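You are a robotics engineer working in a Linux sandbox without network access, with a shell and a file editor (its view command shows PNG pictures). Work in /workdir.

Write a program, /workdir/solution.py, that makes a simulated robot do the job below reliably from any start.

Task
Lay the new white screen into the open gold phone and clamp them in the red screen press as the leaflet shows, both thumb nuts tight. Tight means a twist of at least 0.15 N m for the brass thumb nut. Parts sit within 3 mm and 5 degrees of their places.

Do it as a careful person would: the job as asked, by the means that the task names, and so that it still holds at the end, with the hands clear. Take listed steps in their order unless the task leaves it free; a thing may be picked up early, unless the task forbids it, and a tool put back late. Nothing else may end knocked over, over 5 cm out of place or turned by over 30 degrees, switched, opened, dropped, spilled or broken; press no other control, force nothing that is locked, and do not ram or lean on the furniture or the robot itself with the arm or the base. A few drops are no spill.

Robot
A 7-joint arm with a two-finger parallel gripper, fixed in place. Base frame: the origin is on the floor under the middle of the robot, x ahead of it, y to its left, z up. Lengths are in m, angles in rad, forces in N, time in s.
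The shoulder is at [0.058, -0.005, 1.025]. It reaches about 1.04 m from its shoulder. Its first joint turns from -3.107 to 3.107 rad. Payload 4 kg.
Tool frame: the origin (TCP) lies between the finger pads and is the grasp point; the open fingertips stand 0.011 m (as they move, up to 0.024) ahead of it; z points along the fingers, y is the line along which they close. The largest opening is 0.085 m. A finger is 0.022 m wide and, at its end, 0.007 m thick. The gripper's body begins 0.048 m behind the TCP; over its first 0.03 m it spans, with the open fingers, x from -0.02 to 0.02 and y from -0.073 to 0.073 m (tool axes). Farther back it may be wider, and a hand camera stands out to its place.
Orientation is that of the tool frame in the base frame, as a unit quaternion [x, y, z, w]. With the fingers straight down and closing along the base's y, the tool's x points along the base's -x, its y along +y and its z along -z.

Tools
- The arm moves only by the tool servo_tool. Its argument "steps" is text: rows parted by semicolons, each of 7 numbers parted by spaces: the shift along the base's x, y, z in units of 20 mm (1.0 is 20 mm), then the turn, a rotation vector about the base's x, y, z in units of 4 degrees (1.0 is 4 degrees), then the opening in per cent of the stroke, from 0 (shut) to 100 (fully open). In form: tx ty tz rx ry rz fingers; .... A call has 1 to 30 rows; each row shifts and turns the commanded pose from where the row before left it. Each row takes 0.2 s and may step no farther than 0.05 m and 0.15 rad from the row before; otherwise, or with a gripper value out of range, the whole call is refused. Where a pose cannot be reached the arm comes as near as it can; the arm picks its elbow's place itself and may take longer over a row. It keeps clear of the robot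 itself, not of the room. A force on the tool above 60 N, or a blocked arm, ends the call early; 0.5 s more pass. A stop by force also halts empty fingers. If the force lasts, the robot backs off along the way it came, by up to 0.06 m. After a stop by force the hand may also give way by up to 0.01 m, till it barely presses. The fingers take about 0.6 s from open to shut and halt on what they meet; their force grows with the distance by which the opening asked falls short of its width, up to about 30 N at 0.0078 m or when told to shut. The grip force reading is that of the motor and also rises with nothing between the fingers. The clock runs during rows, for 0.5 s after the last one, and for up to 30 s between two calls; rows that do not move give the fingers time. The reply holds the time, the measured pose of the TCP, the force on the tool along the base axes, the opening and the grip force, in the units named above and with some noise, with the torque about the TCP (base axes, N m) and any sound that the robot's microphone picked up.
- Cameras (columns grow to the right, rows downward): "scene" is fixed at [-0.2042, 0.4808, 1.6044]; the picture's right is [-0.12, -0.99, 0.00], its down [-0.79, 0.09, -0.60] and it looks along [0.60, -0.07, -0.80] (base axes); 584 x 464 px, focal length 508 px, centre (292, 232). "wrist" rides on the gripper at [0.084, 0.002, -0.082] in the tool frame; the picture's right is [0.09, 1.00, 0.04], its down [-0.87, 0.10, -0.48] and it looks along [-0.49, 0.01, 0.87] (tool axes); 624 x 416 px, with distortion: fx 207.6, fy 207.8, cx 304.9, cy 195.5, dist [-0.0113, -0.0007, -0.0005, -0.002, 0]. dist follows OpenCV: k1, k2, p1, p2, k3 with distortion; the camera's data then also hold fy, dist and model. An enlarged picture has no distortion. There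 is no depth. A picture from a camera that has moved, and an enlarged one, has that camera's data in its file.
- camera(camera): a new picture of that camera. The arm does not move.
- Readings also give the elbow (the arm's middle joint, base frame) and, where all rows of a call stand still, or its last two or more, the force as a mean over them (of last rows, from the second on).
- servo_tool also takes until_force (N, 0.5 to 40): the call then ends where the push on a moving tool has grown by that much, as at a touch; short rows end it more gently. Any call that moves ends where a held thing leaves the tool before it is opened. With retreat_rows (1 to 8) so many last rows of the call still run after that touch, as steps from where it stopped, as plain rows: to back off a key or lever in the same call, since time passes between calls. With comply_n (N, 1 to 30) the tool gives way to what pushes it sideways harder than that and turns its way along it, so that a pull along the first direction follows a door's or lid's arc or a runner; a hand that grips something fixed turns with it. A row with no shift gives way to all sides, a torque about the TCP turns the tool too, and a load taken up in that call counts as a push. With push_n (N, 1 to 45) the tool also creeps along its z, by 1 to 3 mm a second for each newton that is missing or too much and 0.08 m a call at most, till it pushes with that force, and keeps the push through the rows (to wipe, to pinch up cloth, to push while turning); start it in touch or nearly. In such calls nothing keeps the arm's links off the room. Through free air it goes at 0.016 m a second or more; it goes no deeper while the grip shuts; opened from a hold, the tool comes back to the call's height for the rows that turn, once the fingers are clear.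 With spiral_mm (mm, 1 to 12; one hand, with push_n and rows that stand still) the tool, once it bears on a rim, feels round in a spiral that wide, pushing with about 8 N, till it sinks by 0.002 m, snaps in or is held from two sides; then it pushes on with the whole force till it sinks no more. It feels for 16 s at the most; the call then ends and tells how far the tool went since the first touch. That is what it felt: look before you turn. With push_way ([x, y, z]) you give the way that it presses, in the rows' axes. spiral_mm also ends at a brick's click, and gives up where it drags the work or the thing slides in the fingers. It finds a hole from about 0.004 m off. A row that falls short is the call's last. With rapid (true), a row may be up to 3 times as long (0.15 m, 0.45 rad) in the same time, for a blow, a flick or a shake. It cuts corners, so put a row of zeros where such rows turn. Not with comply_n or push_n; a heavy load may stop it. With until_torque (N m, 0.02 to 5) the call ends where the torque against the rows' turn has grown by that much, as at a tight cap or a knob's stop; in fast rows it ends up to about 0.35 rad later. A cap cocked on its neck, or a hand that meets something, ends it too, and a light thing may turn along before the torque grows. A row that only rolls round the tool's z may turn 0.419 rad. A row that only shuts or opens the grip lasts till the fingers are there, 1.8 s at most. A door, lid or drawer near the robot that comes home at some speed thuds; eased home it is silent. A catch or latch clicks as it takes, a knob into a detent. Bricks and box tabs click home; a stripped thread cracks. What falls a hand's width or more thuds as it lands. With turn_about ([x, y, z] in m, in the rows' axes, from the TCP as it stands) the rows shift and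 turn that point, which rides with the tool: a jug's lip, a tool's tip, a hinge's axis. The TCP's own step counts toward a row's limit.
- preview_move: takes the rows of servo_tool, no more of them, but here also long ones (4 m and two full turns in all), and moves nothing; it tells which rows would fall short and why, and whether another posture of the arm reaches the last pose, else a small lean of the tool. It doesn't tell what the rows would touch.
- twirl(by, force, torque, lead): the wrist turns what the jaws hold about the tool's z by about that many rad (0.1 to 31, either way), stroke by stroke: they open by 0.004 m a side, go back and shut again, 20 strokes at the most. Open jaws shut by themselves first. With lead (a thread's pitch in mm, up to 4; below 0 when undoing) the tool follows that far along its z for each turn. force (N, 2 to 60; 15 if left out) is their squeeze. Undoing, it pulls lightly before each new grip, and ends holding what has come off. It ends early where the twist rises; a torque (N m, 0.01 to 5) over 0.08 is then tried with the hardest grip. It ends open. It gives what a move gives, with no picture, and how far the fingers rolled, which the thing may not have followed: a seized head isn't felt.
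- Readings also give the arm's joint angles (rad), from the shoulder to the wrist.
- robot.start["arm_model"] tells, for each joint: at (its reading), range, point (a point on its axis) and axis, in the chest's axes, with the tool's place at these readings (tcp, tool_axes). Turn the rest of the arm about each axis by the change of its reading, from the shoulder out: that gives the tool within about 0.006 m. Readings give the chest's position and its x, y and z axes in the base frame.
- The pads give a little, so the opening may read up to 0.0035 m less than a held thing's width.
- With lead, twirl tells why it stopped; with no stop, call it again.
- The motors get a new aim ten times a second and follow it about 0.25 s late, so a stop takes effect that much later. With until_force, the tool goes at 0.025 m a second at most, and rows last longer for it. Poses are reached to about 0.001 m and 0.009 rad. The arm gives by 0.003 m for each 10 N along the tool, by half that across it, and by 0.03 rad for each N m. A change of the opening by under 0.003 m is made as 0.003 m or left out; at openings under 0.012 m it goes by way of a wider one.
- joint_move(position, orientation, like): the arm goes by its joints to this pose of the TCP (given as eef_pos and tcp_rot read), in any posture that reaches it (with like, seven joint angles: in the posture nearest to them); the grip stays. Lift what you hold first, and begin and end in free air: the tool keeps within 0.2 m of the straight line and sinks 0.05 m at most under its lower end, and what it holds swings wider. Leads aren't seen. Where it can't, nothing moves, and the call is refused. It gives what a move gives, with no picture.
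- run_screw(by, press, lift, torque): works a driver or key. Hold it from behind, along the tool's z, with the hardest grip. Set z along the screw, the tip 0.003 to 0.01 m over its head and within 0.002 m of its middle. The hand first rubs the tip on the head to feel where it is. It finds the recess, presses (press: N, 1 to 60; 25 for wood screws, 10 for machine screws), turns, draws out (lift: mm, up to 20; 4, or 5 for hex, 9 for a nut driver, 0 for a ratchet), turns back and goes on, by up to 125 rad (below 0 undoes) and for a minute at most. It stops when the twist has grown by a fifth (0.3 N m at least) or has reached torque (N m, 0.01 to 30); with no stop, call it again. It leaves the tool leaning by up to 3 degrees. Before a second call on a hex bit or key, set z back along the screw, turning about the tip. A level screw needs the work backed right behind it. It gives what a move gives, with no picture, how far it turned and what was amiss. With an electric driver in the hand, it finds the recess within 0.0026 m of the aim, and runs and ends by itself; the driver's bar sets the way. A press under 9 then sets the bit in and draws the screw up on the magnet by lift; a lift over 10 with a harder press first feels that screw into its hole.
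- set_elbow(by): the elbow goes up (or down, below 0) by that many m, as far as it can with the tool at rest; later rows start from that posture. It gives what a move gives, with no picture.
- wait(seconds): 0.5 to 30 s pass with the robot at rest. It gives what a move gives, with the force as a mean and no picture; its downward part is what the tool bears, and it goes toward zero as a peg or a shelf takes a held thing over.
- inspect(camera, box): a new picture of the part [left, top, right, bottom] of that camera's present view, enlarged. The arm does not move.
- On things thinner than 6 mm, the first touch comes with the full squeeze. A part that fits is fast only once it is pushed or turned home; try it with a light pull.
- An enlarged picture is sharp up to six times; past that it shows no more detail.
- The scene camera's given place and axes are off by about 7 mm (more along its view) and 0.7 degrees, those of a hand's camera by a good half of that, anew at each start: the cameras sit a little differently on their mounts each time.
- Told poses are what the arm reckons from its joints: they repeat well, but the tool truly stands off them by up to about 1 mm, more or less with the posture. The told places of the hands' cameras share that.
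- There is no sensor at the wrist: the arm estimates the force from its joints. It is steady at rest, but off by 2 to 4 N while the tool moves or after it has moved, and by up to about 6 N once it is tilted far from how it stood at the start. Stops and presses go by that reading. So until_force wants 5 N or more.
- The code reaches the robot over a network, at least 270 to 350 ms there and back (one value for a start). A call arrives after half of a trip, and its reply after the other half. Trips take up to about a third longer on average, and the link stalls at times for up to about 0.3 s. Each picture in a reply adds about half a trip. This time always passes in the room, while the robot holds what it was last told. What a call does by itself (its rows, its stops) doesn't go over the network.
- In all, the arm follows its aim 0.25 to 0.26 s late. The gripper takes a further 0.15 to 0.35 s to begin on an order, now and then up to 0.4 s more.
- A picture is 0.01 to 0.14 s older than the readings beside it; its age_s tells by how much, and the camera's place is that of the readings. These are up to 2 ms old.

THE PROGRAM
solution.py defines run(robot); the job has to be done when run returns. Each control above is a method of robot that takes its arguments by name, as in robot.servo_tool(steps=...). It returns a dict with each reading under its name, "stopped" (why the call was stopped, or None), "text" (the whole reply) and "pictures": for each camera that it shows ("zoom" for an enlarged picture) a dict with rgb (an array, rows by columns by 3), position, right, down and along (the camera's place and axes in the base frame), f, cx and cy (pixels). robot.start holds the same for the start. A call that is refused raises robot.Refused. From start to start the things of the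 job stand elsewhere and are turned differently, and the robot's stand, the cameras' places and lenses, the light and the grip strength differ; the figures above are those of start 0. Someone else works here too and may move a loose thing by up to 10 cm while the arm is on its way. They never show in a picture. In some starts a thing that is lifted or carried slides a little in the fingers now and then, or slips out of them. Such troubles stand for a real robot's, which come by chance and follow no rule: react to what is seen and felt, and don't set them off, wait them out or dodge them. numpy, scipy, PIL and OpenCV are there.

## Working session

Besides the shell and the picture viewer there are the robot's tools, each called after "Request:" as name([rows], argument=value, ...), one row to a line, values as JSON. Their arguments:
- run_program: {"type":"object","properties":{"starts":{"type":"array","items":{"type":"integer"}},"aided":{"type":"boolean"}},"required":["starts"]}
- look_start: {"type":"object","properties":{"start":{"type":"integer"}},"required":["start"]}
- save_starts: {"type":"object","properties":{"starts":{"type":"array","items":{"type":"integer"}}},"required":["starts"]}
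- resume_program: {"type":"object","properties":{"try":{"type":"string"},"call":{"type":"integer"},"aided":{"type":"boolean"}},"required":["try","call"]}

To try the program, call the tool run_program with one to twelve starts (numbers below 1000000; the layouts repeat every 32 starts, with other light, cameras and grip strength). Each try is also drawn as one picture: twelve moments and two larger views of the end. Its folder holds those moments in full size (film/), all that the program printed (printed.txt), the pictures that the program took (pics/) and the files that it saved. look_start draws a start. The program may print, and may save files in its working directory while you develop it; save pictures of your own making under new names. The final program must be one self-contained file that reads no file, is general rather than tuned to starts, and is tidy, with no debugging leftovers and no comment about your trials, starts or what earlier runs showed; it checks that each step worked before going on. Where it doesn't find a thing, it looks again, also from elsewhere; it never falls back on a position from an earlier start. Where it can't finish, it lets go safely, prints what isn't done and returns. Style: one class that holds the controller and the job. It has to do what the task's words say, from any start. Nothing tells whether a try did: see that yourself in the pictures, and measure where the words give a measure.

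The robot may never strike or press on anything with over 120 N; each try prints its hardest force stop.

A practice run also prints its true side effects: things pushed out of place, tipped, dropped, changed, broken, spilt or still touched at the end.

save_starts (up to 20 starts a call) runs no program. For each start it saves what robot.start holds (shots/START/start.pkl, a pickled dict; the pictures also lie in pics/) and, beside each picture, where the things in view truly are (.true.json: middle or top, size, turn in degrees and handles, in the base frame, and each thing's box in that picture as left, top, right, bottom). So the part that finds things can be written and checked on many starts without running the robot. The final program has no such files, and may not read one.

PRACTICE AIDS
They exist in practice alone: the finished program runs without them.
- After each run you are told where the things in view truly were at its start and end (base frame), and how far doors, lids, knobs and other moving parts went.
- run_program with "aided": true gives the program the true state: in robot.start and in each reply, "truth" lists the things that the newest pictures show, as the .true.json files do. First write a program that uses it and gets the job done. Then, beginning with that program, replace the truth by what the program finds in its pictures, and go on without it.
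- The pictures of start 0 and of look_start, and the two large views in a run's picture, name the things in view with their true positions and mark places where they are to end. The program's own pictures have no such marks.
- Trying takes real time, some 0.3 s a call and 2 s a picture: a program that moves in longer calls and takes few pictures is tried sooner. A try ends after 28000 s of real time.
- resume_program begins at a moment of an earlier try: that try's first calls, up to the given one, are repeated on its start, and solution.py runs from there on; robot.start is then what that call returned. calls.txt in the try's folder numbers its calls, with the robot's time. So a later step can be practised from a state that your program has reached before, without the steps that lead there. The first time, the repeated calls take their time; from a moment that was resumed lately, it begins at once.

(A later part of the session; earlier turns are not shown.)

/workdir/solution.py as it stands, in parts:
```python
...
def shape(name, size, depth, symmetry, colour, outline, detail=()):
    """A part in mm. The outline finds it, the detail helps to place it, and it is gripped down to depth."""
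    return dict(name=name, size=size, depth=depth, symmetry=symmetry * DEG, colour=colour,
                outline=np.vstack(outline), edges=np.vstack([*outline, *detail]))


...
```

```bash
cd /workdir && sed -n 1,140p solution.py && grep -n "    def " solution.py
```

```text
"""Lays the new screen into the open phone and clamps both in the screen press.

The hand camera is calibrated on the press. Every part is then found by its outline, measured again in
the fingers, laid in its place by touch and looked at once more before the next one is fetched.

Poses are 4 x 4 matrices. A part's frame has its origin in the middle of its top face, x along its
length and z up. The press's frame lies on its base, x to the right and y toward the leaflet.
"""
import re
from collections import defaultdict
from contextlib import suppress
from itertools import product
from types import SimpleNamespace

import cv2
import numpy as np
from scipy import fft, ndimage
from scipy.optimize import least_squares
from scipy.spatial import ConvexHull
from scipy.spatial.transform import Rotation

MM = 0.001
DEG = np.pi / 180
UP = np.array([0.0, 0.0, 1.0])
FINGERS_DOWN = np.diag([1.0, -1.0, -1.0, 1.0])


# ---------------------------------------------------------------------------------------- geometry

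def pose(x=0.0, y=0.0, z=0.0, yaw=0.0, lean=(0.0, 0.0, 0.0)):
    """The pose at a place, turned about z by yaw and then by the rotation vector lean."""
    out = np.eye(4)
    out[:3, :3] = cv2.Rodrigues(np.array(lean, float))[0] @ cv2.Rodrigues(UP * yaw)[0]
    out[:3, 3] = x, y, z
    return out


def inverse(frame):
    return np.linalg.inv(frame)


def carried(frame, points):
    """Points given in a frame, in the axes in which that frame is given."""
    return np.asarray(points, float) @ frame[:3, :3].T + frame[:3, 3]


def as_step(frame):
    """A pose as six numbers: its shift and its rotation vector."""
    return np.r_[frame[:3, 3], Rotation.from_matrix(frame[:3, :3]).as_rotvec()]


def from_step(step):
    return pose(*step[:3], lean=step[3:6])


def yaw_of(frame):
    return np.arctan2(frame[1, 0], frame[0, 0])


def tilt_of(frame):
    return np.arccos(np.clip(frame[2, 2], -1, 1))


def upright(frame):
    """The same pose without its lean."""
    return pose(*frame[:3, 3], yaw_of(frame))


def lean_of(axis):
    """The rotation vector that takes the vertical to this axis by the shortest way."""
    about = np.cross(UP, axis)
    return about / max(np.linalg.norm(about), 1e-9) * np.arccos(np.clip(axis[2], -1, 1))


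def wrapped(angle, period=2 * np.pi):
    return (angle + period / 2) % period - period / 2


def apart(a, b):
    """The level distance between two poses."""
    return np.linalg.norm(a[:2, 3] - b[:2, 3])


def close_to(a, b, distance, angle=np.pi):
    step = as_step(inverse(a) @ b)
    return np.linalg.norm(step[:3]) <= distance and np.linalg.norm(step[3:]) <= angle


def circle(radius):
    """Shifts that lead round a level circle and back to its middle."""
    return [pose(radius * np.cos(turn), radius * np.sin(turn)) for turn in np.arange(14) * 36 * DEG] + [pose()]


def corners(low, high):
    return np.array([[x, y, z] for x in (low[0], high[0]) for y in (low[1], high[1]) for z in (low[2], high[2])])


# ------------------------------------------------------------------------------- shapes of the parts

# How the colour inside an edge differs from that outside it; ANY takes every change of colour.
ANY, LIGHT, DARK = (0, 0, 0), (0.58, 0.58, 0.58), (-0.58, -0.58, -0.58)
RED, GREEN, BLUE, YELLOW = (0.8, -0.6, 0), (-0.6, 0.8, 0), (-0.6, 0, 0.8), (0.3, 0.6, -0.7)
STEEL, LIT_BLUE, SHADED_BLUE = (-0.2, 0.7, 0.7), (0.15, 0.45, 0.88), (-0.65, -0.2, 0.73)
# The angles from which an edge shows, from straight above it toward the side that its wall faces.
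ALWAYS, FACING, AVERTED = (-90, 90), (0, 90), (-90, 0)


def edge(start, end, z, colour, shows=ALWAYS, spacing=2.0):
    """Points along a level edge that has the inside on its left: place, outward normal, colour, shows."""
    start, end = np.array(start, float), np.array(end, float)
    length = np.linalg.norm(end - start)
    count = max(1, round(length / spacing))
    along = (end - start) / length
    return np.array([[*(start + (end - start) * (i + 0.5) / count), z, along[1], -along[0], 0, *colour, *shows]
                     for i in range(count)])


def rails(length, width, z, colour, shows=ALWAYS, x=0.0):
    """The long sides of a rectangle."""
    a, b = length / 2, width / 2
    return np.vstack([edge((x - a, -b), (x + a, -b), z, colour, shows, 3.0),
                      edge((x + a, b), (x - a, b), z, colour, shows, 3.0)])


def ends(length, width, z, colour, shows=ALWAYS, x=0.0):
    """The short sides of a rectangle."""
    a, b = length / 2, width / 2
    return np.vstack([edge((x + a, -b), (x + a, b), z, colour, shows, 1.5),
                      edge((x - a, b), (x - a, -b), z, colour, shows, 1.5)])


def oblong(length, width, corner, z, colour, shows=ALWAYS, x=0.0, gap=0.0):
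    """The straight stretches of a rectangle with rounded corners, and with a gap in its long sides."""
    points = np.vstack([rails(length - 2 * corner, width, z, colour, shows, x),
                        ends(length, width - 2 * corner, z, colour, shows, x)])
    return points[abs(points[:, 0]) >= gap / 2]


def ring(across, z, colour, shows=ALWAYS, x=0.0, sides=24):
    """A regular polygon, given its width across the flats."""
422:        def errors(at, matches=matches):
540:    def __init__(self, robot):
561:    def tool(self):
564:    def follow(self, poses, **options):
581:    def note(self, reading):
592:    def bearing(self, tool, roll=0.0):
599:    def azimuth(self, frame):
602:    def way(self, stops, pace):
613:    def move(self, *stops, pace=0.015):
618:    def feel(self, goal):
630:    def rise(self, height):
633:    def straighten_arm(self):
649:    def arm_for(self, tool):
653:    def wrist_bend(self, tool):
661:    def overreach(self, tool):
666:    def within_reach(self, tool):
669:    def studs(self):
673:    def on_press(self, x, z):
676:    def on_stud(self, item):
681:    def in_hand(self):
684:    def obstacles(self):
693:    def stud_gaps(self, tools, opening):
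699:    def gaps(self, tools, opening, obstacles=None):
709:    def strain(self, tool):
719:    def tried(self):
723:    def times_tried(self, tool):
726:    def hindrance(self, tools, opening):
731:    def stand_off(self, tool, least):
736:    def route(self, stops):
744:        def lifted(chosen):
756:    def travel(self, goal):
758:        def cost(route):
763:        def in_lane(tool, lane, x=None):
779:    def look(self, points, level):
794:    def look_at(self, part, frame, margin):
801:    def over_press(self, x, y, height, turn):
804:    def find_press(self):
820:    def match_press(self, doubt):
838:    def adjust(self, matches):
843:        def errors(numbers):
857:    def set_press(self, frame):
865:    def touch_press(self):
877:    def measure_press(self):
895:    def sight_press(self, aside, height, doubt):
909:    def find_press_again(self):
914:    def check_press(self, place):
930:    def camera_over(self, x, y, height, lean=0.0):
935:    def find_bottle(self):
942:    def lookouts(self, effort):
954:    def credit(self, item):
958:    def survey(self, lost, effort):
980:    def plausible(self, item):
988:    def forget(self, kind):
992:    def last_known(self, kind):
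1004:    def measure(self, item, earlier=()):
1006:        def merit(each):
1021:    def measure_held(self):
1025:        def merit(each):
1042:    def set_fingers(self, opening):
1046:    def close_on(self, part):
1054:    def plan_grasp(self, part, frame):
1067:    def approach(self, kind, searches=2):
1091:    def has_room(self, item, grasp, overlap):
1098:    def can_take(self, item):
1105:    def easiest_grasp(self, part, frame):
1112:    def work_free(self, item):
1124:    def roomier(self, item):
1130:    def prospect(self, item, shift):
1141:    def shove(self, item):
1145:        def best_tool(at):
1166:    def push(self, tool, moves):
1174:    def stroke(self, tool, moves):
1181:    def hover(self, item, tool, least=0.022):
1191:    def pick(self, item, grasp):
1210:    def over_studs(self, part, frame):
1214:    def release(self):
1221:    def tool_for(self, place):
1225:    def bring(self, place, height):
1242:    def rub(self, radius):
1247:    def lower(self, place):
1256:    def insert(self, place, entry):
1269:    def put(self, x, z):
1288:    def turn_over(self, nut):
1293:        def grip(at, z, lean):
1315:    def let_go(self):
1330:    def lies_true(self, item, leeway=1.0):
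1338:    def look_again(self, kind):
1346:    def bed_in(self, screen):
1356:    def doubt_stack(self):
1361:    def touches_stack(self, item):
1365:    def check_stack(self):
1376:    def made_ready(self, item):
1390:    def lay_next(self):
1416:    def gap_under(self, nut):
1420:    def turn_nut(self, nut, angle, squeeze, twist):
1443:    def slack(self, nuts, angle, twist):
1448:    def draw_up(self, nuts, twist):
1455:    def tighten(self):
1471:    def steps_left(self):
1480:    def run(self):
```

```bash
cd /workdir && head -60 runs/076_start164/calls.txt | cut -c1-200; ls runs/076_start164/film; ls runs/076_start164/pics | head -20; cat runs/076_start164/pics/010_zoom.json 2>/dev/null
```

```text
1 0.2 s camera
2 6.3 s servo_tool
3 6.6 s inspect
4 13.0 s servo_tool
5 13.4 s inspect
6 18.8 s servo_tool
7 19.1 s inspect
8 24.0 s servo_tool
9 24.3 s inspect
10 27.7 s servo_tool
11 31.4 s servo_tool
12 32.9 s servo_tool
13 34.8 s servo_tool
14 36.7 s servo_tool
15 38.4 s servo_tool
16 40.2 s servo_tool
17 42.1 s set_elbow
18 44.7 s servo_tool
19 45.0 s inspect
20 52.2 s servo_tool
21 52.5 s inspect
22 60.0 s servo_tool
23 61.6 s servo_tool
24 61.9 s inspect
25 65.2 s servo_tool
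26 65.5 s inspect
27 73.3 s servo_tool
28 73.8 s inspect
29 81.2 s servo_tool
30 81.5 s inspect
31 88.4 s servo_tool
32 88.7 s inspect
33 91.6 s servo_tool
34 91.9 s inspect
35 94.7 s servo_tool
36 96.9 s servo_tool
37 98.4 s servo_tool
38 100.0 s servo_tool
39 102.0 s servo_tool
40 102.4 s inspect
41 111.0 s servo_tool
42 111.3 s inspect
43 113.3 s servo_tool
44 113.7 s inspect
45 115.9 s servo_tool
46 118.0 s servo_tool
47 118.3 s inspect
48 120.5 s servo_tool
49 122.8 s servo_tool
50 123.1 s inspect
51 130.4 s servo_tool
52 130.7 s inspect
53 133.6 s servo_tool
54 133.9 s inspect
55 136.5 s servo_tool
56 138.4 s servo_tool
57 140.0 s servo_tool
58 141.7 s servo_tool
59 143.8 s servo_tool
60 144.1 s inspect
00_0s.png
01_42s.png
02_100s.png
03_184s.png
04_304s.png
05_487s.png
06_674s.png
07_888s.png
08_1102s.png
09_1375s.png
10_1723s.png
11_2123s.png
000_scene.json
000_scene.png
000_wrist.json
000_wrist.png
001_scene.json
001_scene.png
004_zoom.json
004_zoom.png
007_zoom.json
007_zoom.png
010_zoom.json
010_zoom.png
013_zoom.json
013_zoom.png
026_zoom.json
026_zoom.png
029_zoom.json
029_zoom.png
033_zoom.json
033_zoom.png
{"position": [0.5187, 0.3703, 0.9772], "right": [0.7792, -0.6241, -0.0573], "down": [-0.5408, -0.7157, 0.442], "along": [-0.3168, -0.3135, -0.8952], "f": 447.9, "cx": 287.9, "cy": 353.6, "age_s": 0.089}
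```

```bash
cd /workdir && sed -n 1325,1498p solution.py; cat > /tmp/thumbs.py <<'E'
import sys,cv2,glob,os,numpy as np
run,lo,hi=sys.argv[1],int(sys.argv[2]),int(sys.argv[3])
fs=sorted(glob.glob(f'/workdir/runs/{run}/pics/*_zoom.png'),key=lambda f:int(os.path.basename(f).split('_')[0]))[lo:hi]
cols=12;W=160;H=120;T=[]
for f in fs:
    im=cv2.imread(f);s=min(W/im.shape[1],H/im.shape[0]);im=cv2.resize(im,None,fx=s,fy=s,interpolation=cv2.INTER_AREA)[:H,:W]
    t=np.zeros((H,W,3),np.uint8);t[:im.shape[0],:im.shape[1]]=im
    cv2.putText(t,os.path.basename(f).split('_')[0],(2,14),0,.5,(0,255,255),2);T.append(t)
T+=[0*T[0]]*(-len(T)%cols)
cv2.imwrite(sys.argv[4],np.vstack([np.hstack(T[i:i+cols]) for i in range(0,len(T),cols)]))
E
python /tmp/thumbs.py 076_start164 20 190 v/t164.png
```

```text
        with suppress(RuntimeError, self.robot.Refused):
            self.release()

    # --------------------------------------------------------------------------------------- steps

    def lies_true(self, item, leeway=1.0):
        """Whether the part lies in the next place on the press."""
        place = self.on_press(*PLAN[len(self.laid)][1:])
        _, angle = deviation(item.part, item.pose, place)
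        errors = apart(item.pose, place), abs(item.pose - place)[2, 3], angle
        limits = 1.9 * MM, 3 * MM, (3.5 if self.on_stud(item) else 2.2) * DEG
        return max(np.divide(errors, limits)) < leeway and not item.part.upturned

    def look_again(self, kind):
        """Measures a part that has just been left in its place."""
        item, _ = self.measure(self.last_known(kind))
        if not item:
            raise RuntimeError('it is not in its place')
        self.expected[kind] = item.pose
        return item

    def bed_in(self, screen):
        """Slides the screen onto the phone's middle and circles with it, so that it sinks into the frame."""
        phone, self.opening = self.laid[-1].pose, 0.012
        lies = upright(screen.pose)
        wanted = pose(*phone[:2, 3], lies[2, 3], yaw_of(lies) + wrapped(yaw_of(phone) - yaw_of(lies), np.pi))
        tools = [twin @ pose(z=fingertip(self.opening)) @ FINGERS_DOWN for twin in alike(screen.part, lies)]
        tool = max(tools, key=lambda each: each[:3, 0] @ self.tool[:3, 0])
        self.move(pose(z=0.01) @ tool)
        self.stroke(tool, [shift @ wanted @ inverse(lies) for shift in [pose(), *circle(1 * MM)]])

    def doubt_stack(self):
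        """Notes that the loose layers on the press may have been knocked, if the hand is near them."""
        if self.laid and not self.on_stud(self.laid[-1]) and apart(self.tool, self.press) < 0.14:
            self.stack_in_doubt = True

    def touches_stack(self, item):
        body = carried(item.pose, filled(bounds(item.part.size), 15))
        return any(gap_to(top.pose, top.part.size, body).min() < 6 * MM for top in self.laid[-1:])

    def check_stack(self):
        """Holds the part aside and makes sure that the one laid last has not been knocked out of its place."""
        turn = yaw_of(inverse(self.press) @ self.tool @ self.held.pose)
        self.travel(self.tool_for(self.on_press(0, PLAN[len(self.laid)][2]) @ pose(0, -0.08, 0.02, turn)))
        top = self.laid.pop()
        seen, _ = self.measure(top)
        if not seen or not self.lies_true(seen):
            self.expected[top.part.kind] = (seen or top).pose
            raise RuntimeError(f'the {top.part.name} under it has to be looked at again')
        self.laid.append(seen)

    def made_ready(self, item):
        """Frees a part or turns it over until it lies so that it can be taken."""
        for _ in range(5):
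            if not self.can_take(item):
                self.work_free(item)
            elif item.part.upturned:
                self.turn_over(item)
            else:
                break
            item = self.approach(item.part.kind)
        if item.part.upturned:
            raise RuntimeError('it lies upside down')
        return item

    def lay_next(self):
        """Fetches the next part, lays it in its place and checks how it lies."""
        kind, x, z = PLAN[len(self.laid)]
        item, leeway = self.approach(kind), 2.5 if kind == 'screen' else 1.0
        if self.stack_in_doubt and self.laid and not self.touches_stack(item):
            # The step before is taken up again, so that the hand does not work beside a knocked stack.
            top = self.laid.pop()
            self.expected = {top.part.kind: top.pose}
            self.loose.append(item)
            return
        if not self.lies_true(item, leeway):
            item = self.made_ready(item)
            self.pick(item, self.plan_grasp(item.part, item.pose))
            if self.stack_in_doubt and self.laid:
                self.check_stack()
            self.put(x, z)
            item = self.look_again(kind)
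        if kind == 'screen' and self.lies_true(item, leeway):
            self.bed_in(item)
            item = self.look_again(kind)
        if not self.lies_true(item):
            raise RuntimeError('it does not lie true')
        self.laid.append(item)
        del self.expected[kind]
        self.stack_in_doubt = False

    def gap_under(self, nut):
        """How far a nut still stands above its washer."""
        return (nut.pose - self.on_press(0, NUT_SEAT))[2, 3]

    def turn_nut(self, nut, angle, squeeze, twist):
        """Screws a nut on by that angle at the most. Tells whether it is down and has reached the twist."""
        part = nut.part
        stud = min(self.studs(), key=lambda each: apart(each, nut.pose))
        height = (nut.pose - stud)[2, 3] - part.depth + fingertip(part.size[1])
        grasp = stud @ pose(z=height, yaw=150 * DEG) @ FINGERS_DOWN
        self.opening = part.size[1] + 0.014
        self.travel(grasp @ pose(z=-0.025))
        self.check_press(stud)
        self.move(grasp, pace=0.01)
        reply = self.robot.twirl(by=float(angle), force=squeeze, torque=twist, lead=PITCH)
        self.note(reply)
        self.release()
        expected = pose(z=-reply['fingers rolled'] / (2 * np.pi) * PITCH * MM) @ nut.pose
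        seen = sighting([self.look_at(part, expected, 0.012)], part, expected)
        if seen.share < 0.6 or apart(seen.pose, stud) > 4 * MM:
            raise RuntimeError('a nut cannot be made out on its stud')
        nut.pose = seen.pose
        stop = reply['stopped'] or ''
        slipping = re.search(r'at about ([\d.]+) N m', stop)
        reached = 'torque asked for' in stop or bool(slipping) and float(slipping[1]) >= twist
        return reached and self.gap_under(nut) < 2.5 * MM

    def slack(self, nuts, angle, twist):
        """Those of the nuts that can be turned by the whole angle without reaching the twist."""
        nearest_first = sorted(nuts, key=lambda nut: apart(nut.pose, self.tool))
        return [nut for nut in nearest_first if not self.turn_nut(nut, angle, FIRM_GRIP, twist)]

    def draw_up(self, nuts, twist):
        """Gives the nuts quarter turns until one reaches the twist, and then lets the other catch up."""
        for _ in range(7):
            nuts = self.slack(nuts, np.pi / 2 if len(nuts) == 2 else 2 * np.pi, twist)
        if nuts:
            raise RuntimeError('they do not come tight')

    def tighten(self):
        """Runs both nuts down and raises their twist in small steps, so that the bar stays level."""
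        nuts = self.laid[-2:]
        for nut in nuts[::-1] * 5:
            turns = (self.gap_under(nut) / MM - 0.8) / PITCH
            if turns > 0.5:
                self.turn_nut(nut, min(2 * np.pi * turns, 16), LIGHT_GRIP, TWISTS[0])
        for twist in TWISTS:
            self.draw_up(nuts, twist)
        # Weak fingers may slip round a nut before they reach the reserve.
        for twist in RESERVE_TWISTS:
            self.slack(nuts, np.pi / 2, twist)
        if any(self.slack(nuts, 40 * DEG, TWISTS[-1]) for _ in range(2)):
            raise RuntimeError('one has come loose again')
        self.tight = True

    def steps_left(self):
        """What is still to do, in words and as a method."""
        steps = [('measuring the screen press', self.measure_press)] * (not self.calibrated)
        steps += [('finding the screen press again', self.find_press_again)] * self.press_moved
        for kind, x, _ in PLAN[len(self.laid):]:
            side = '' if not x else 'left ' if x < 0 else 'right '
            steps.append((f"laying the {side}{SHAPES[kind]['name']}", self.lay_next))
        return steps + [('tightening the thumb nuts', self.tighten)] * (not self.tight)

    def run(self):
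        failed = []
        while self.steps_left() and failed.count(self.steps_left()[0][0]) < TRIES:
            words, step = self.steps_left()[0]
            try:
                step()
            except (RuntimeError, ValueError, cv2.error, self.robot.Refused) as trouble:
                print(f'Trouble in {words}: {trouble}.')
                failed.append(words)
                self.doubt_stack()
                self.let_go()
        with suppress(RuntimeError, self.robot.Refused):
            self.rise(0.1)
        left = ', '.join(words for words, _ in self.steps_left())
        print(f'Not done: {left}.' if left else 'Done: all parts are in the press and both nuts are tight.')


def run(robot):
    Job(robot).run()
```

View /workdir/v/t164.png

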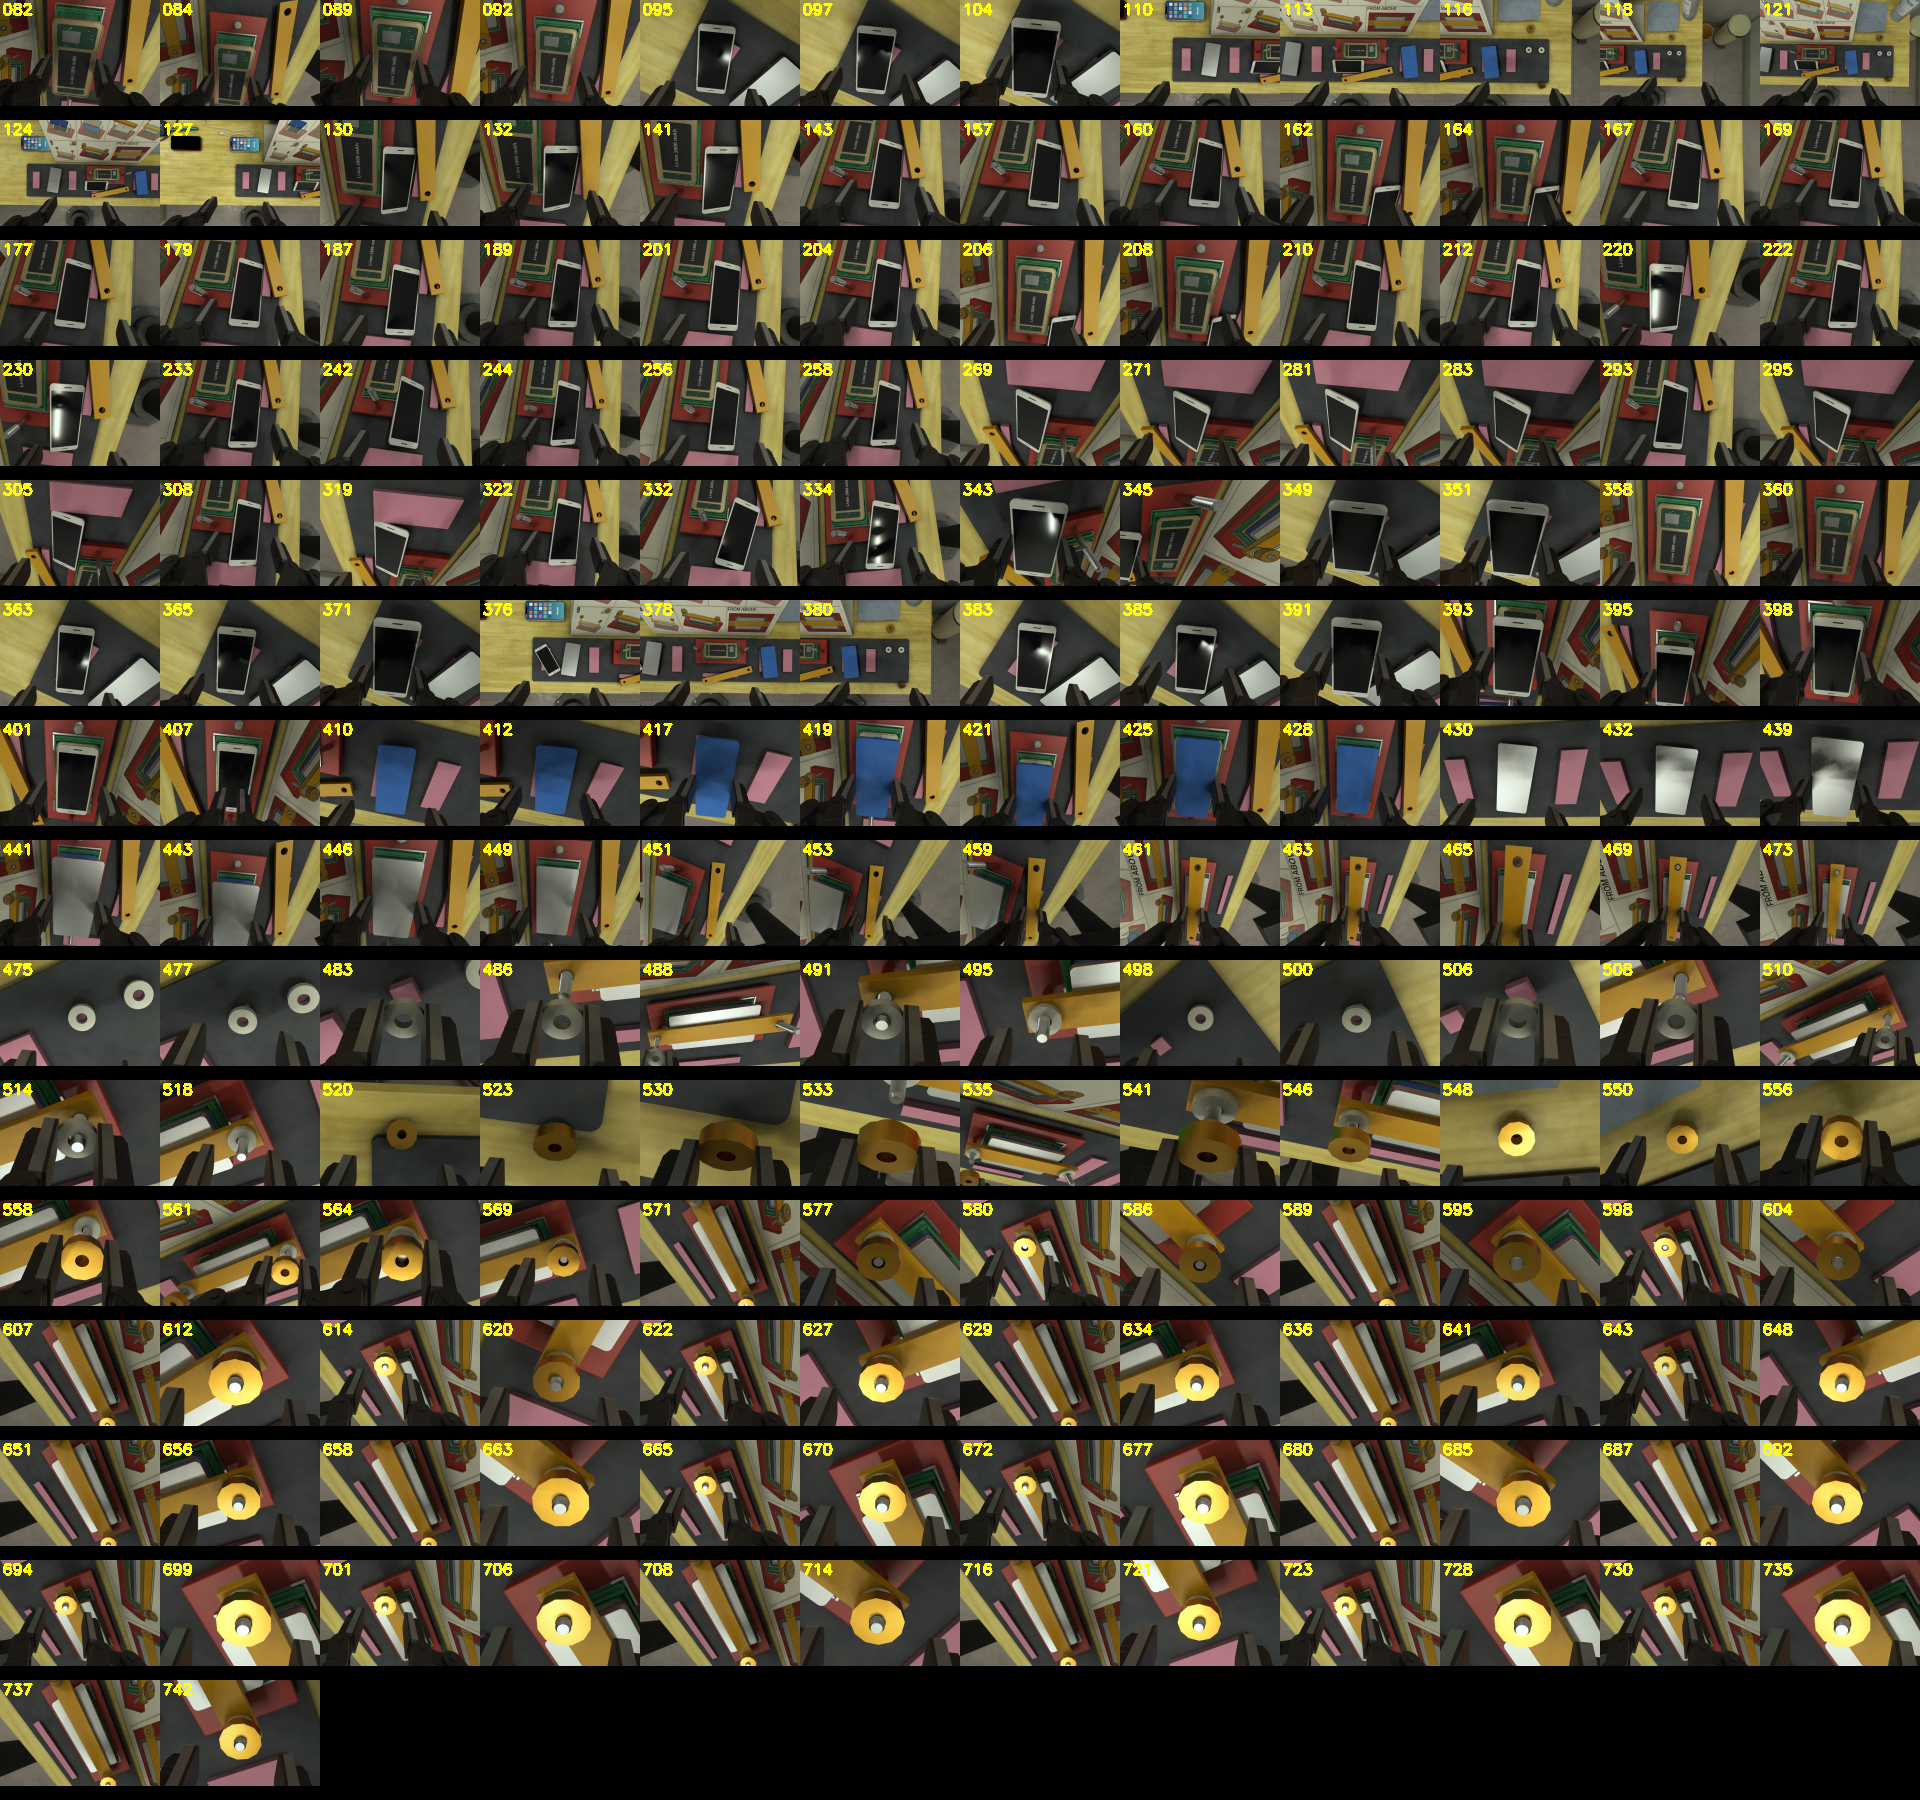

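```bash
cd /workdir && cat > /tmp/scr.py <<'E'
import cv2,glob,os,json,numpy as np
T=[]
for run in sorted(glob.glob('runs/07[56]_*')):
    fs=sorted(glob.glob(run+'/pics/*_zoom.png'),key=lambda f:int(os.path.basename(f).split('_')[0]))
    blue=[];red=[]
    for f in fs:
        im=cv2.resize(cv2.imread(f),(160,110)).astype(float);b,g,r=im[...,0],im[...,1],im[...,2]
        blue.append(((b>1.6*r+8)&(b>1.2*g))[20:90,55:105].mean())
    first=next(i for i,v in enumerate(blue) if v>0.45 and i>20)
    j=first-1
    def near(f):
        im=cv2.resize(cv2.imread(f),(160,110)).astype(float);b,g,r=im[...,0],im[...,1],im[...,2]
        return ((r>1.9*g)&(r>1.9*b)&(r>40))[:,45:115].mean()>0.1
    while not near(fs[j]): j-=1
    im=cv2.imread(fs[j]);h,w=im.shape[:2];im=im[:,int(w*.27):int(w*.73)]
    im=cv2.resize(im,(320,470));cv2.putText(im,run[-3:]+' '+os.path.basename(fs[j])[:4],(4,22),0,.7,(0,255,255),2);T.append(im)
    print(run,os.path.basename(fs[j]))
cv2.imwrite('v/scr.png',np.vstack([np.hstack(T[:6]),np.hstack(T[6:])]))
E
python /tmp/scr.py; python /tmp/thumbs.py 075_start161 130 190 v/t161.png; python /tmp/thumbs.py 076_start166 48 96 v/t166.png
```

```text
runs/075_start158 128_zoom.png
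runs/075_start159 183_zoom.png
runs/075_start160 128_zoom.png
runs/075_start161 171_zoom.png
runs/075_start162 134_zoom.png
runs/075_start163 134_zoom.png
runs/076_start164 407_zoom.png
runs/076_start165 134_zoom.png
runs/076_start166 128_zoom.png
runs/076_start167 571_zoom.png
runs/076_start168 129_zoom.png
runs/076_start169 133_zoom.png
```

View /workdir/v/scr.png

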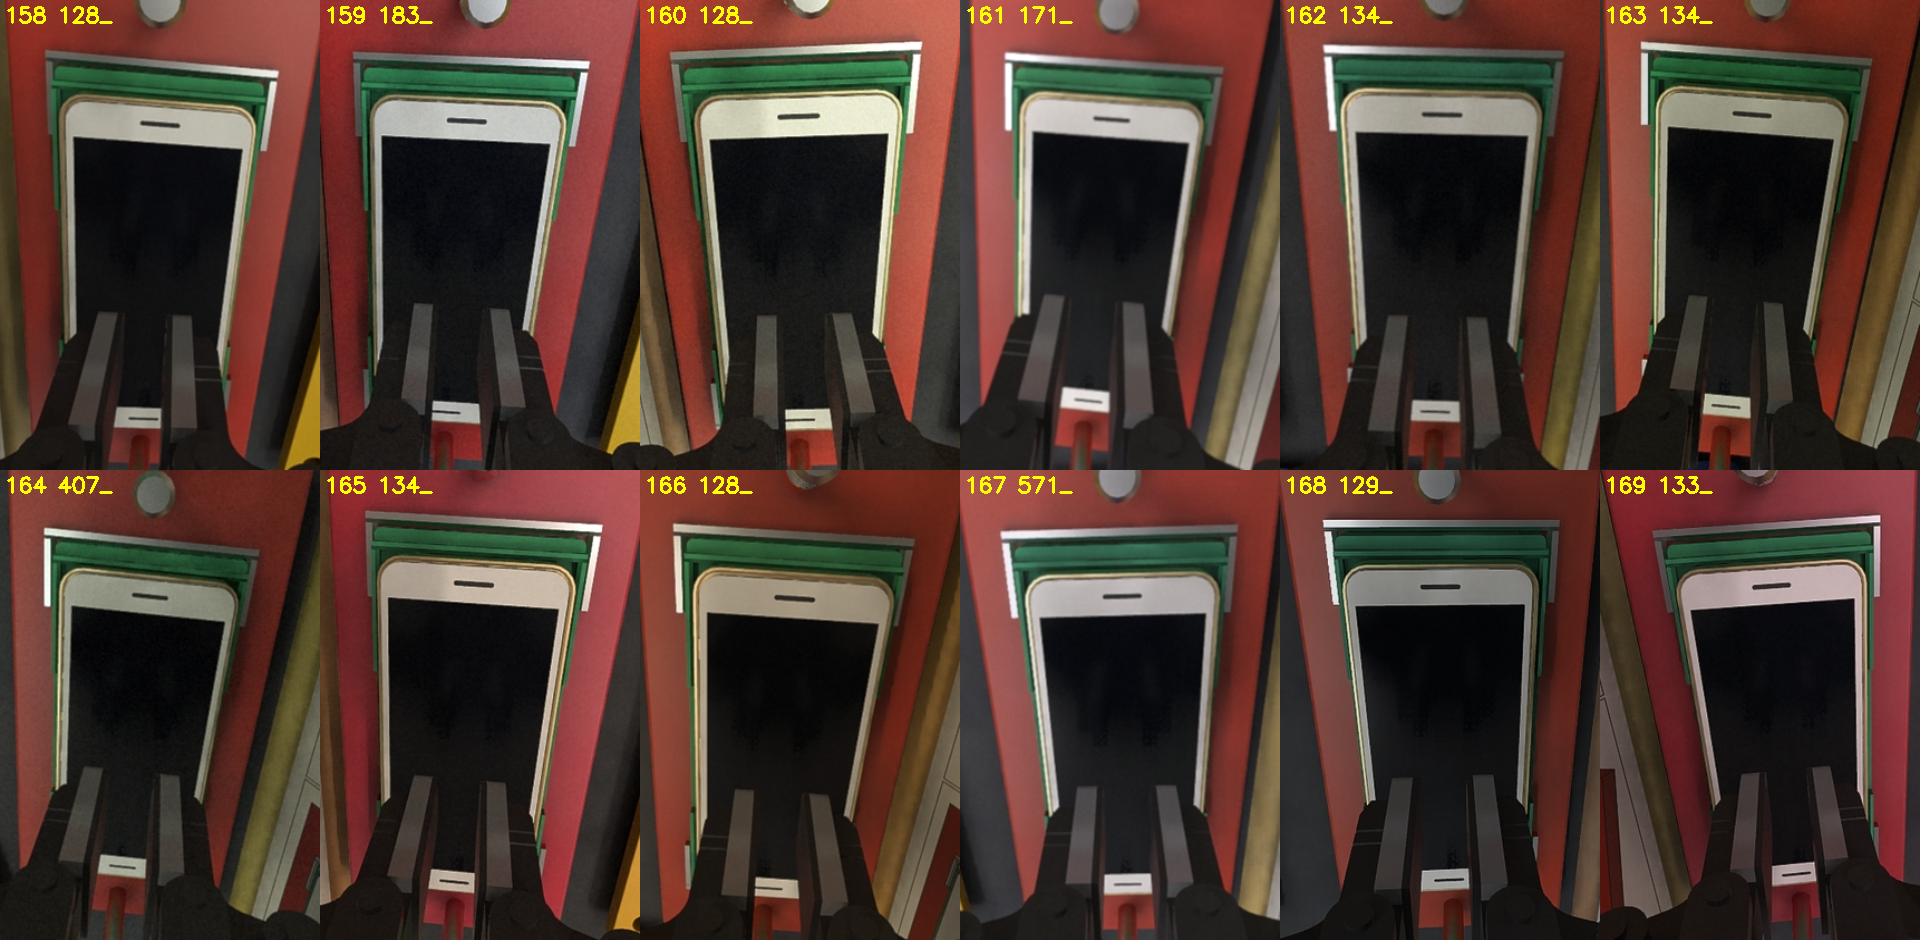

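View /workdir/v/t161.png

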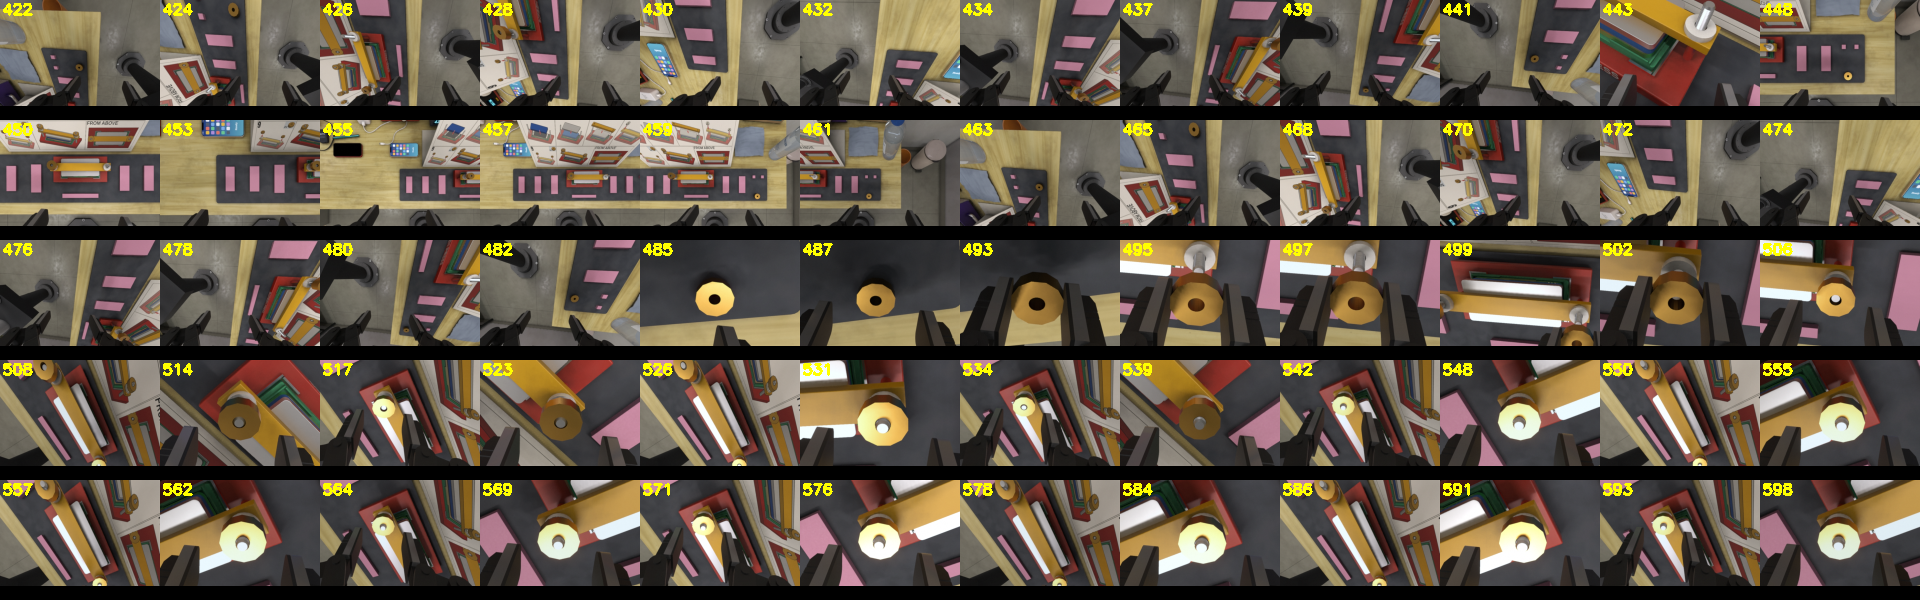

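View /workdir/v/t166.png

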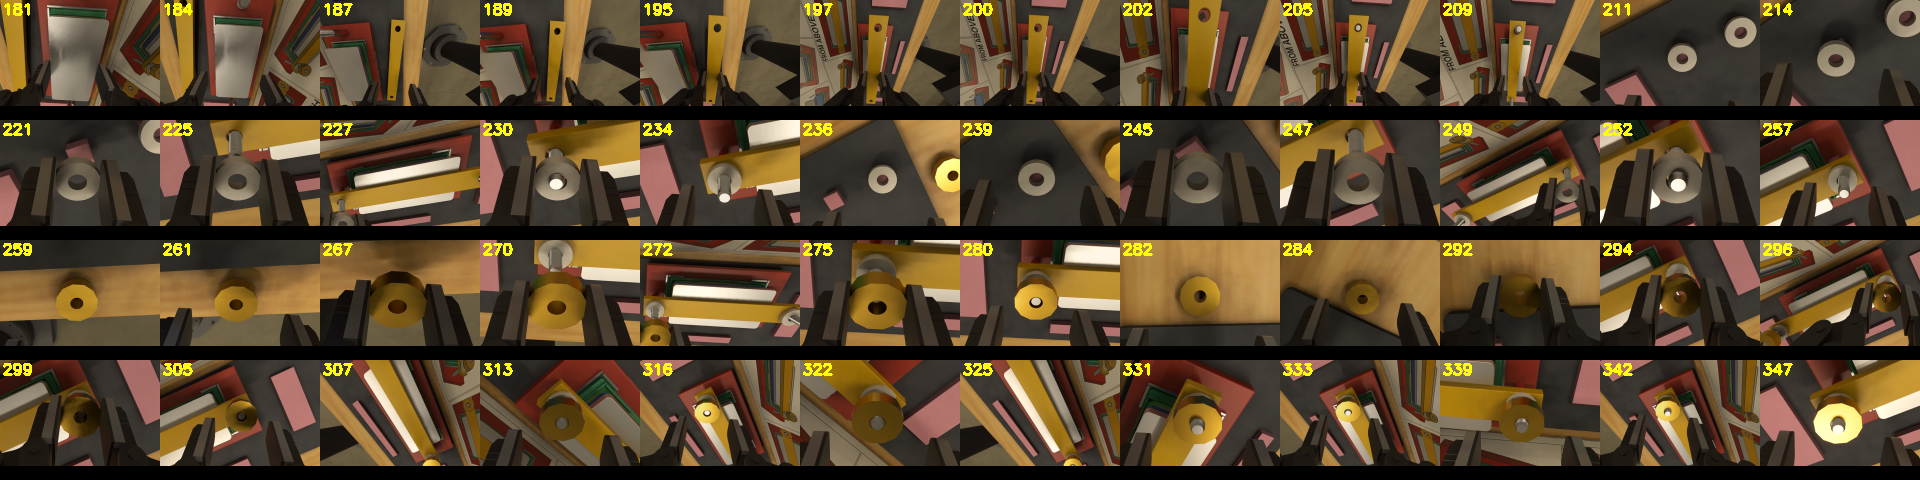

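```bash
cd /workdir && python /tmp/thumbs.py 075_start160 60 190 v/t160.png && python -c "import ast;ast.parse(open('solution.py').read());print('parses')" && grep -nE "open\(|pickle|truth|imwrite|start [0-9]" solution.py; for r in runs/07[56]_*; do cmp solution.py $r/solution.py || echo differs $r; done; echo compared
```

```text
parses
compared
```

View /workdir/v/t160.png

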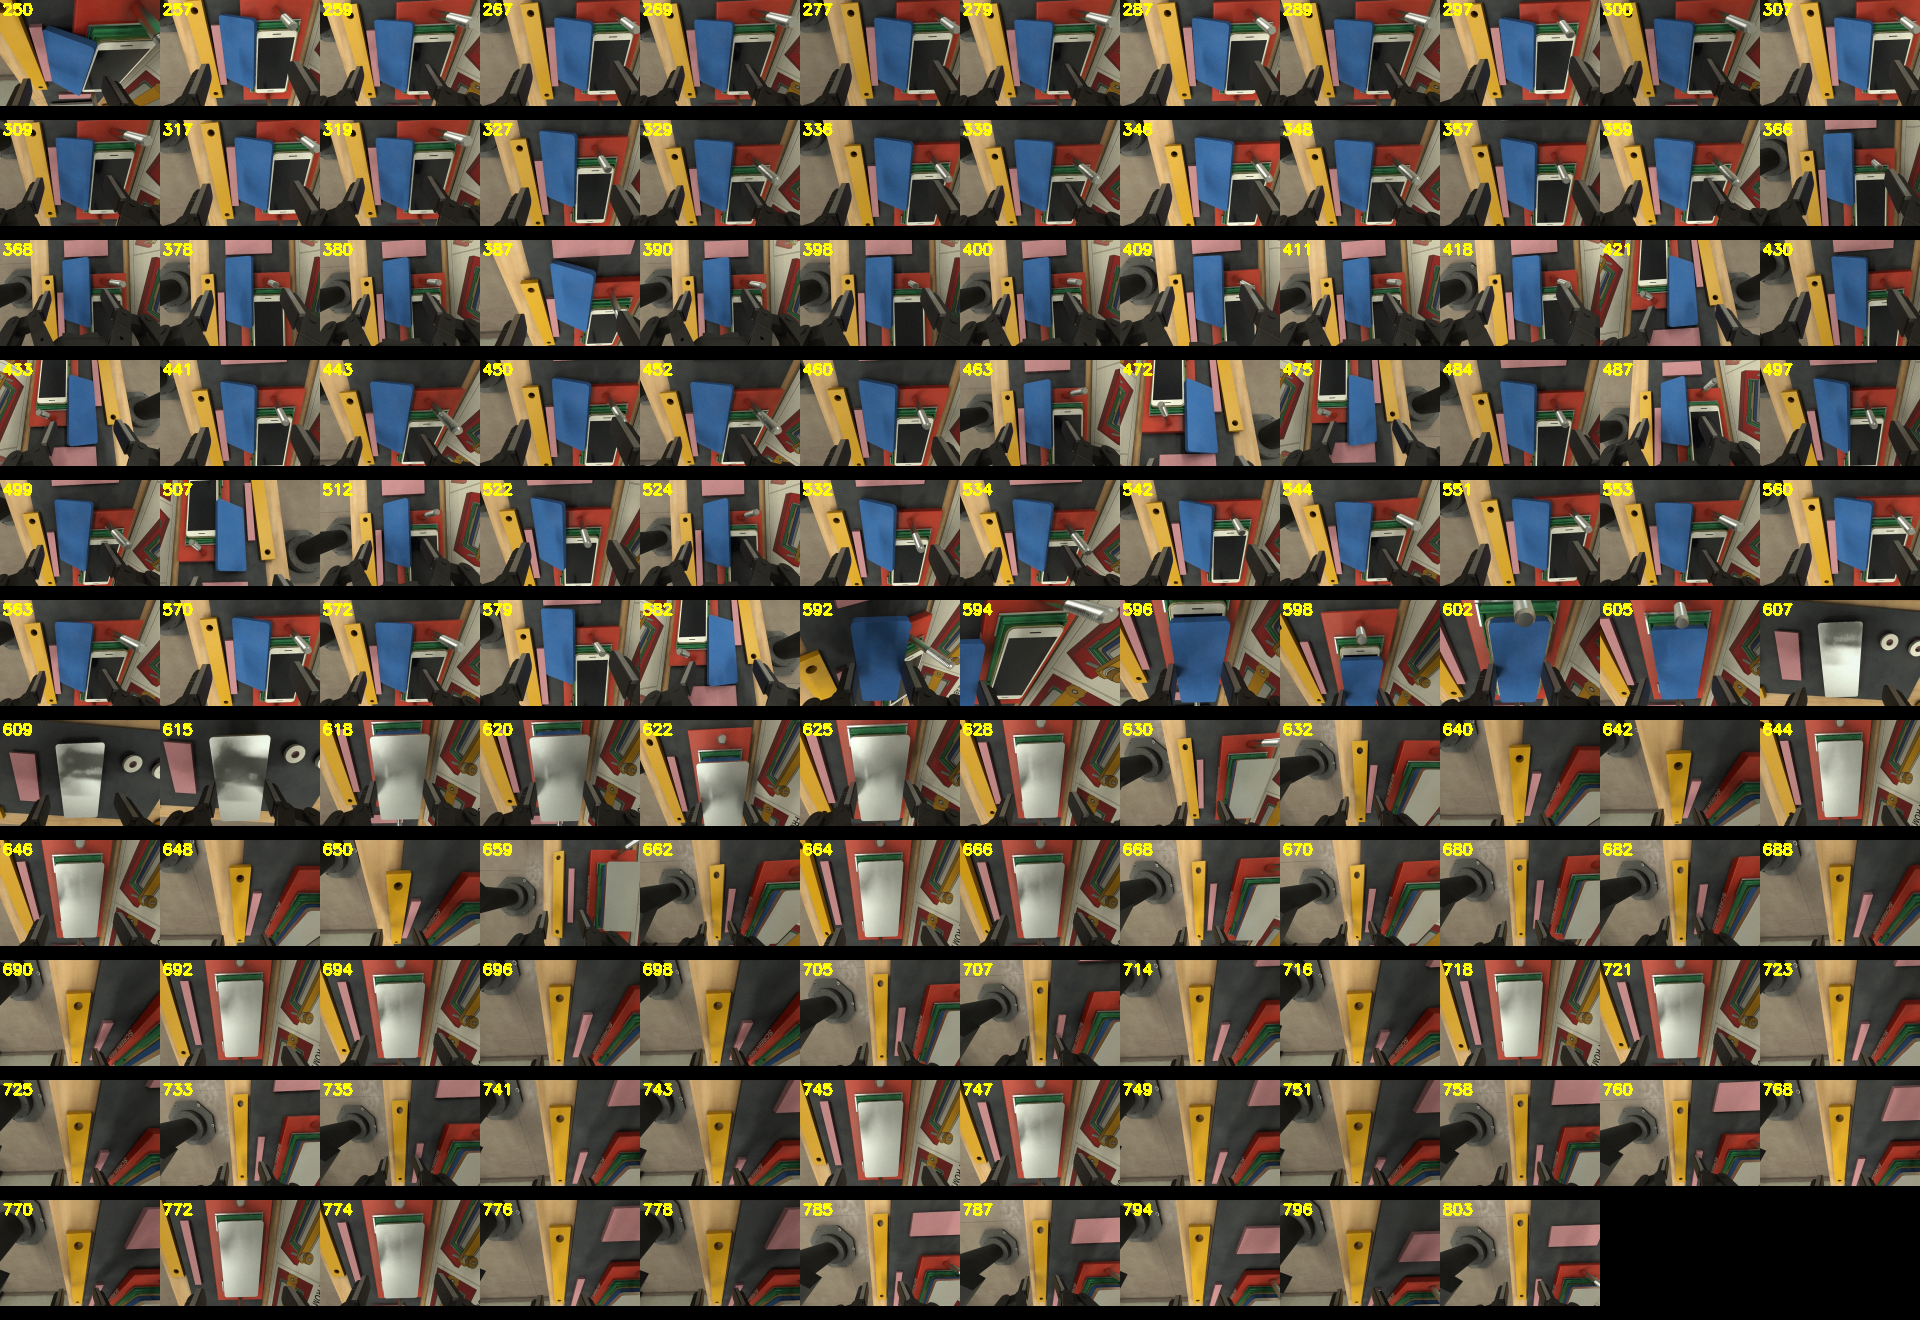

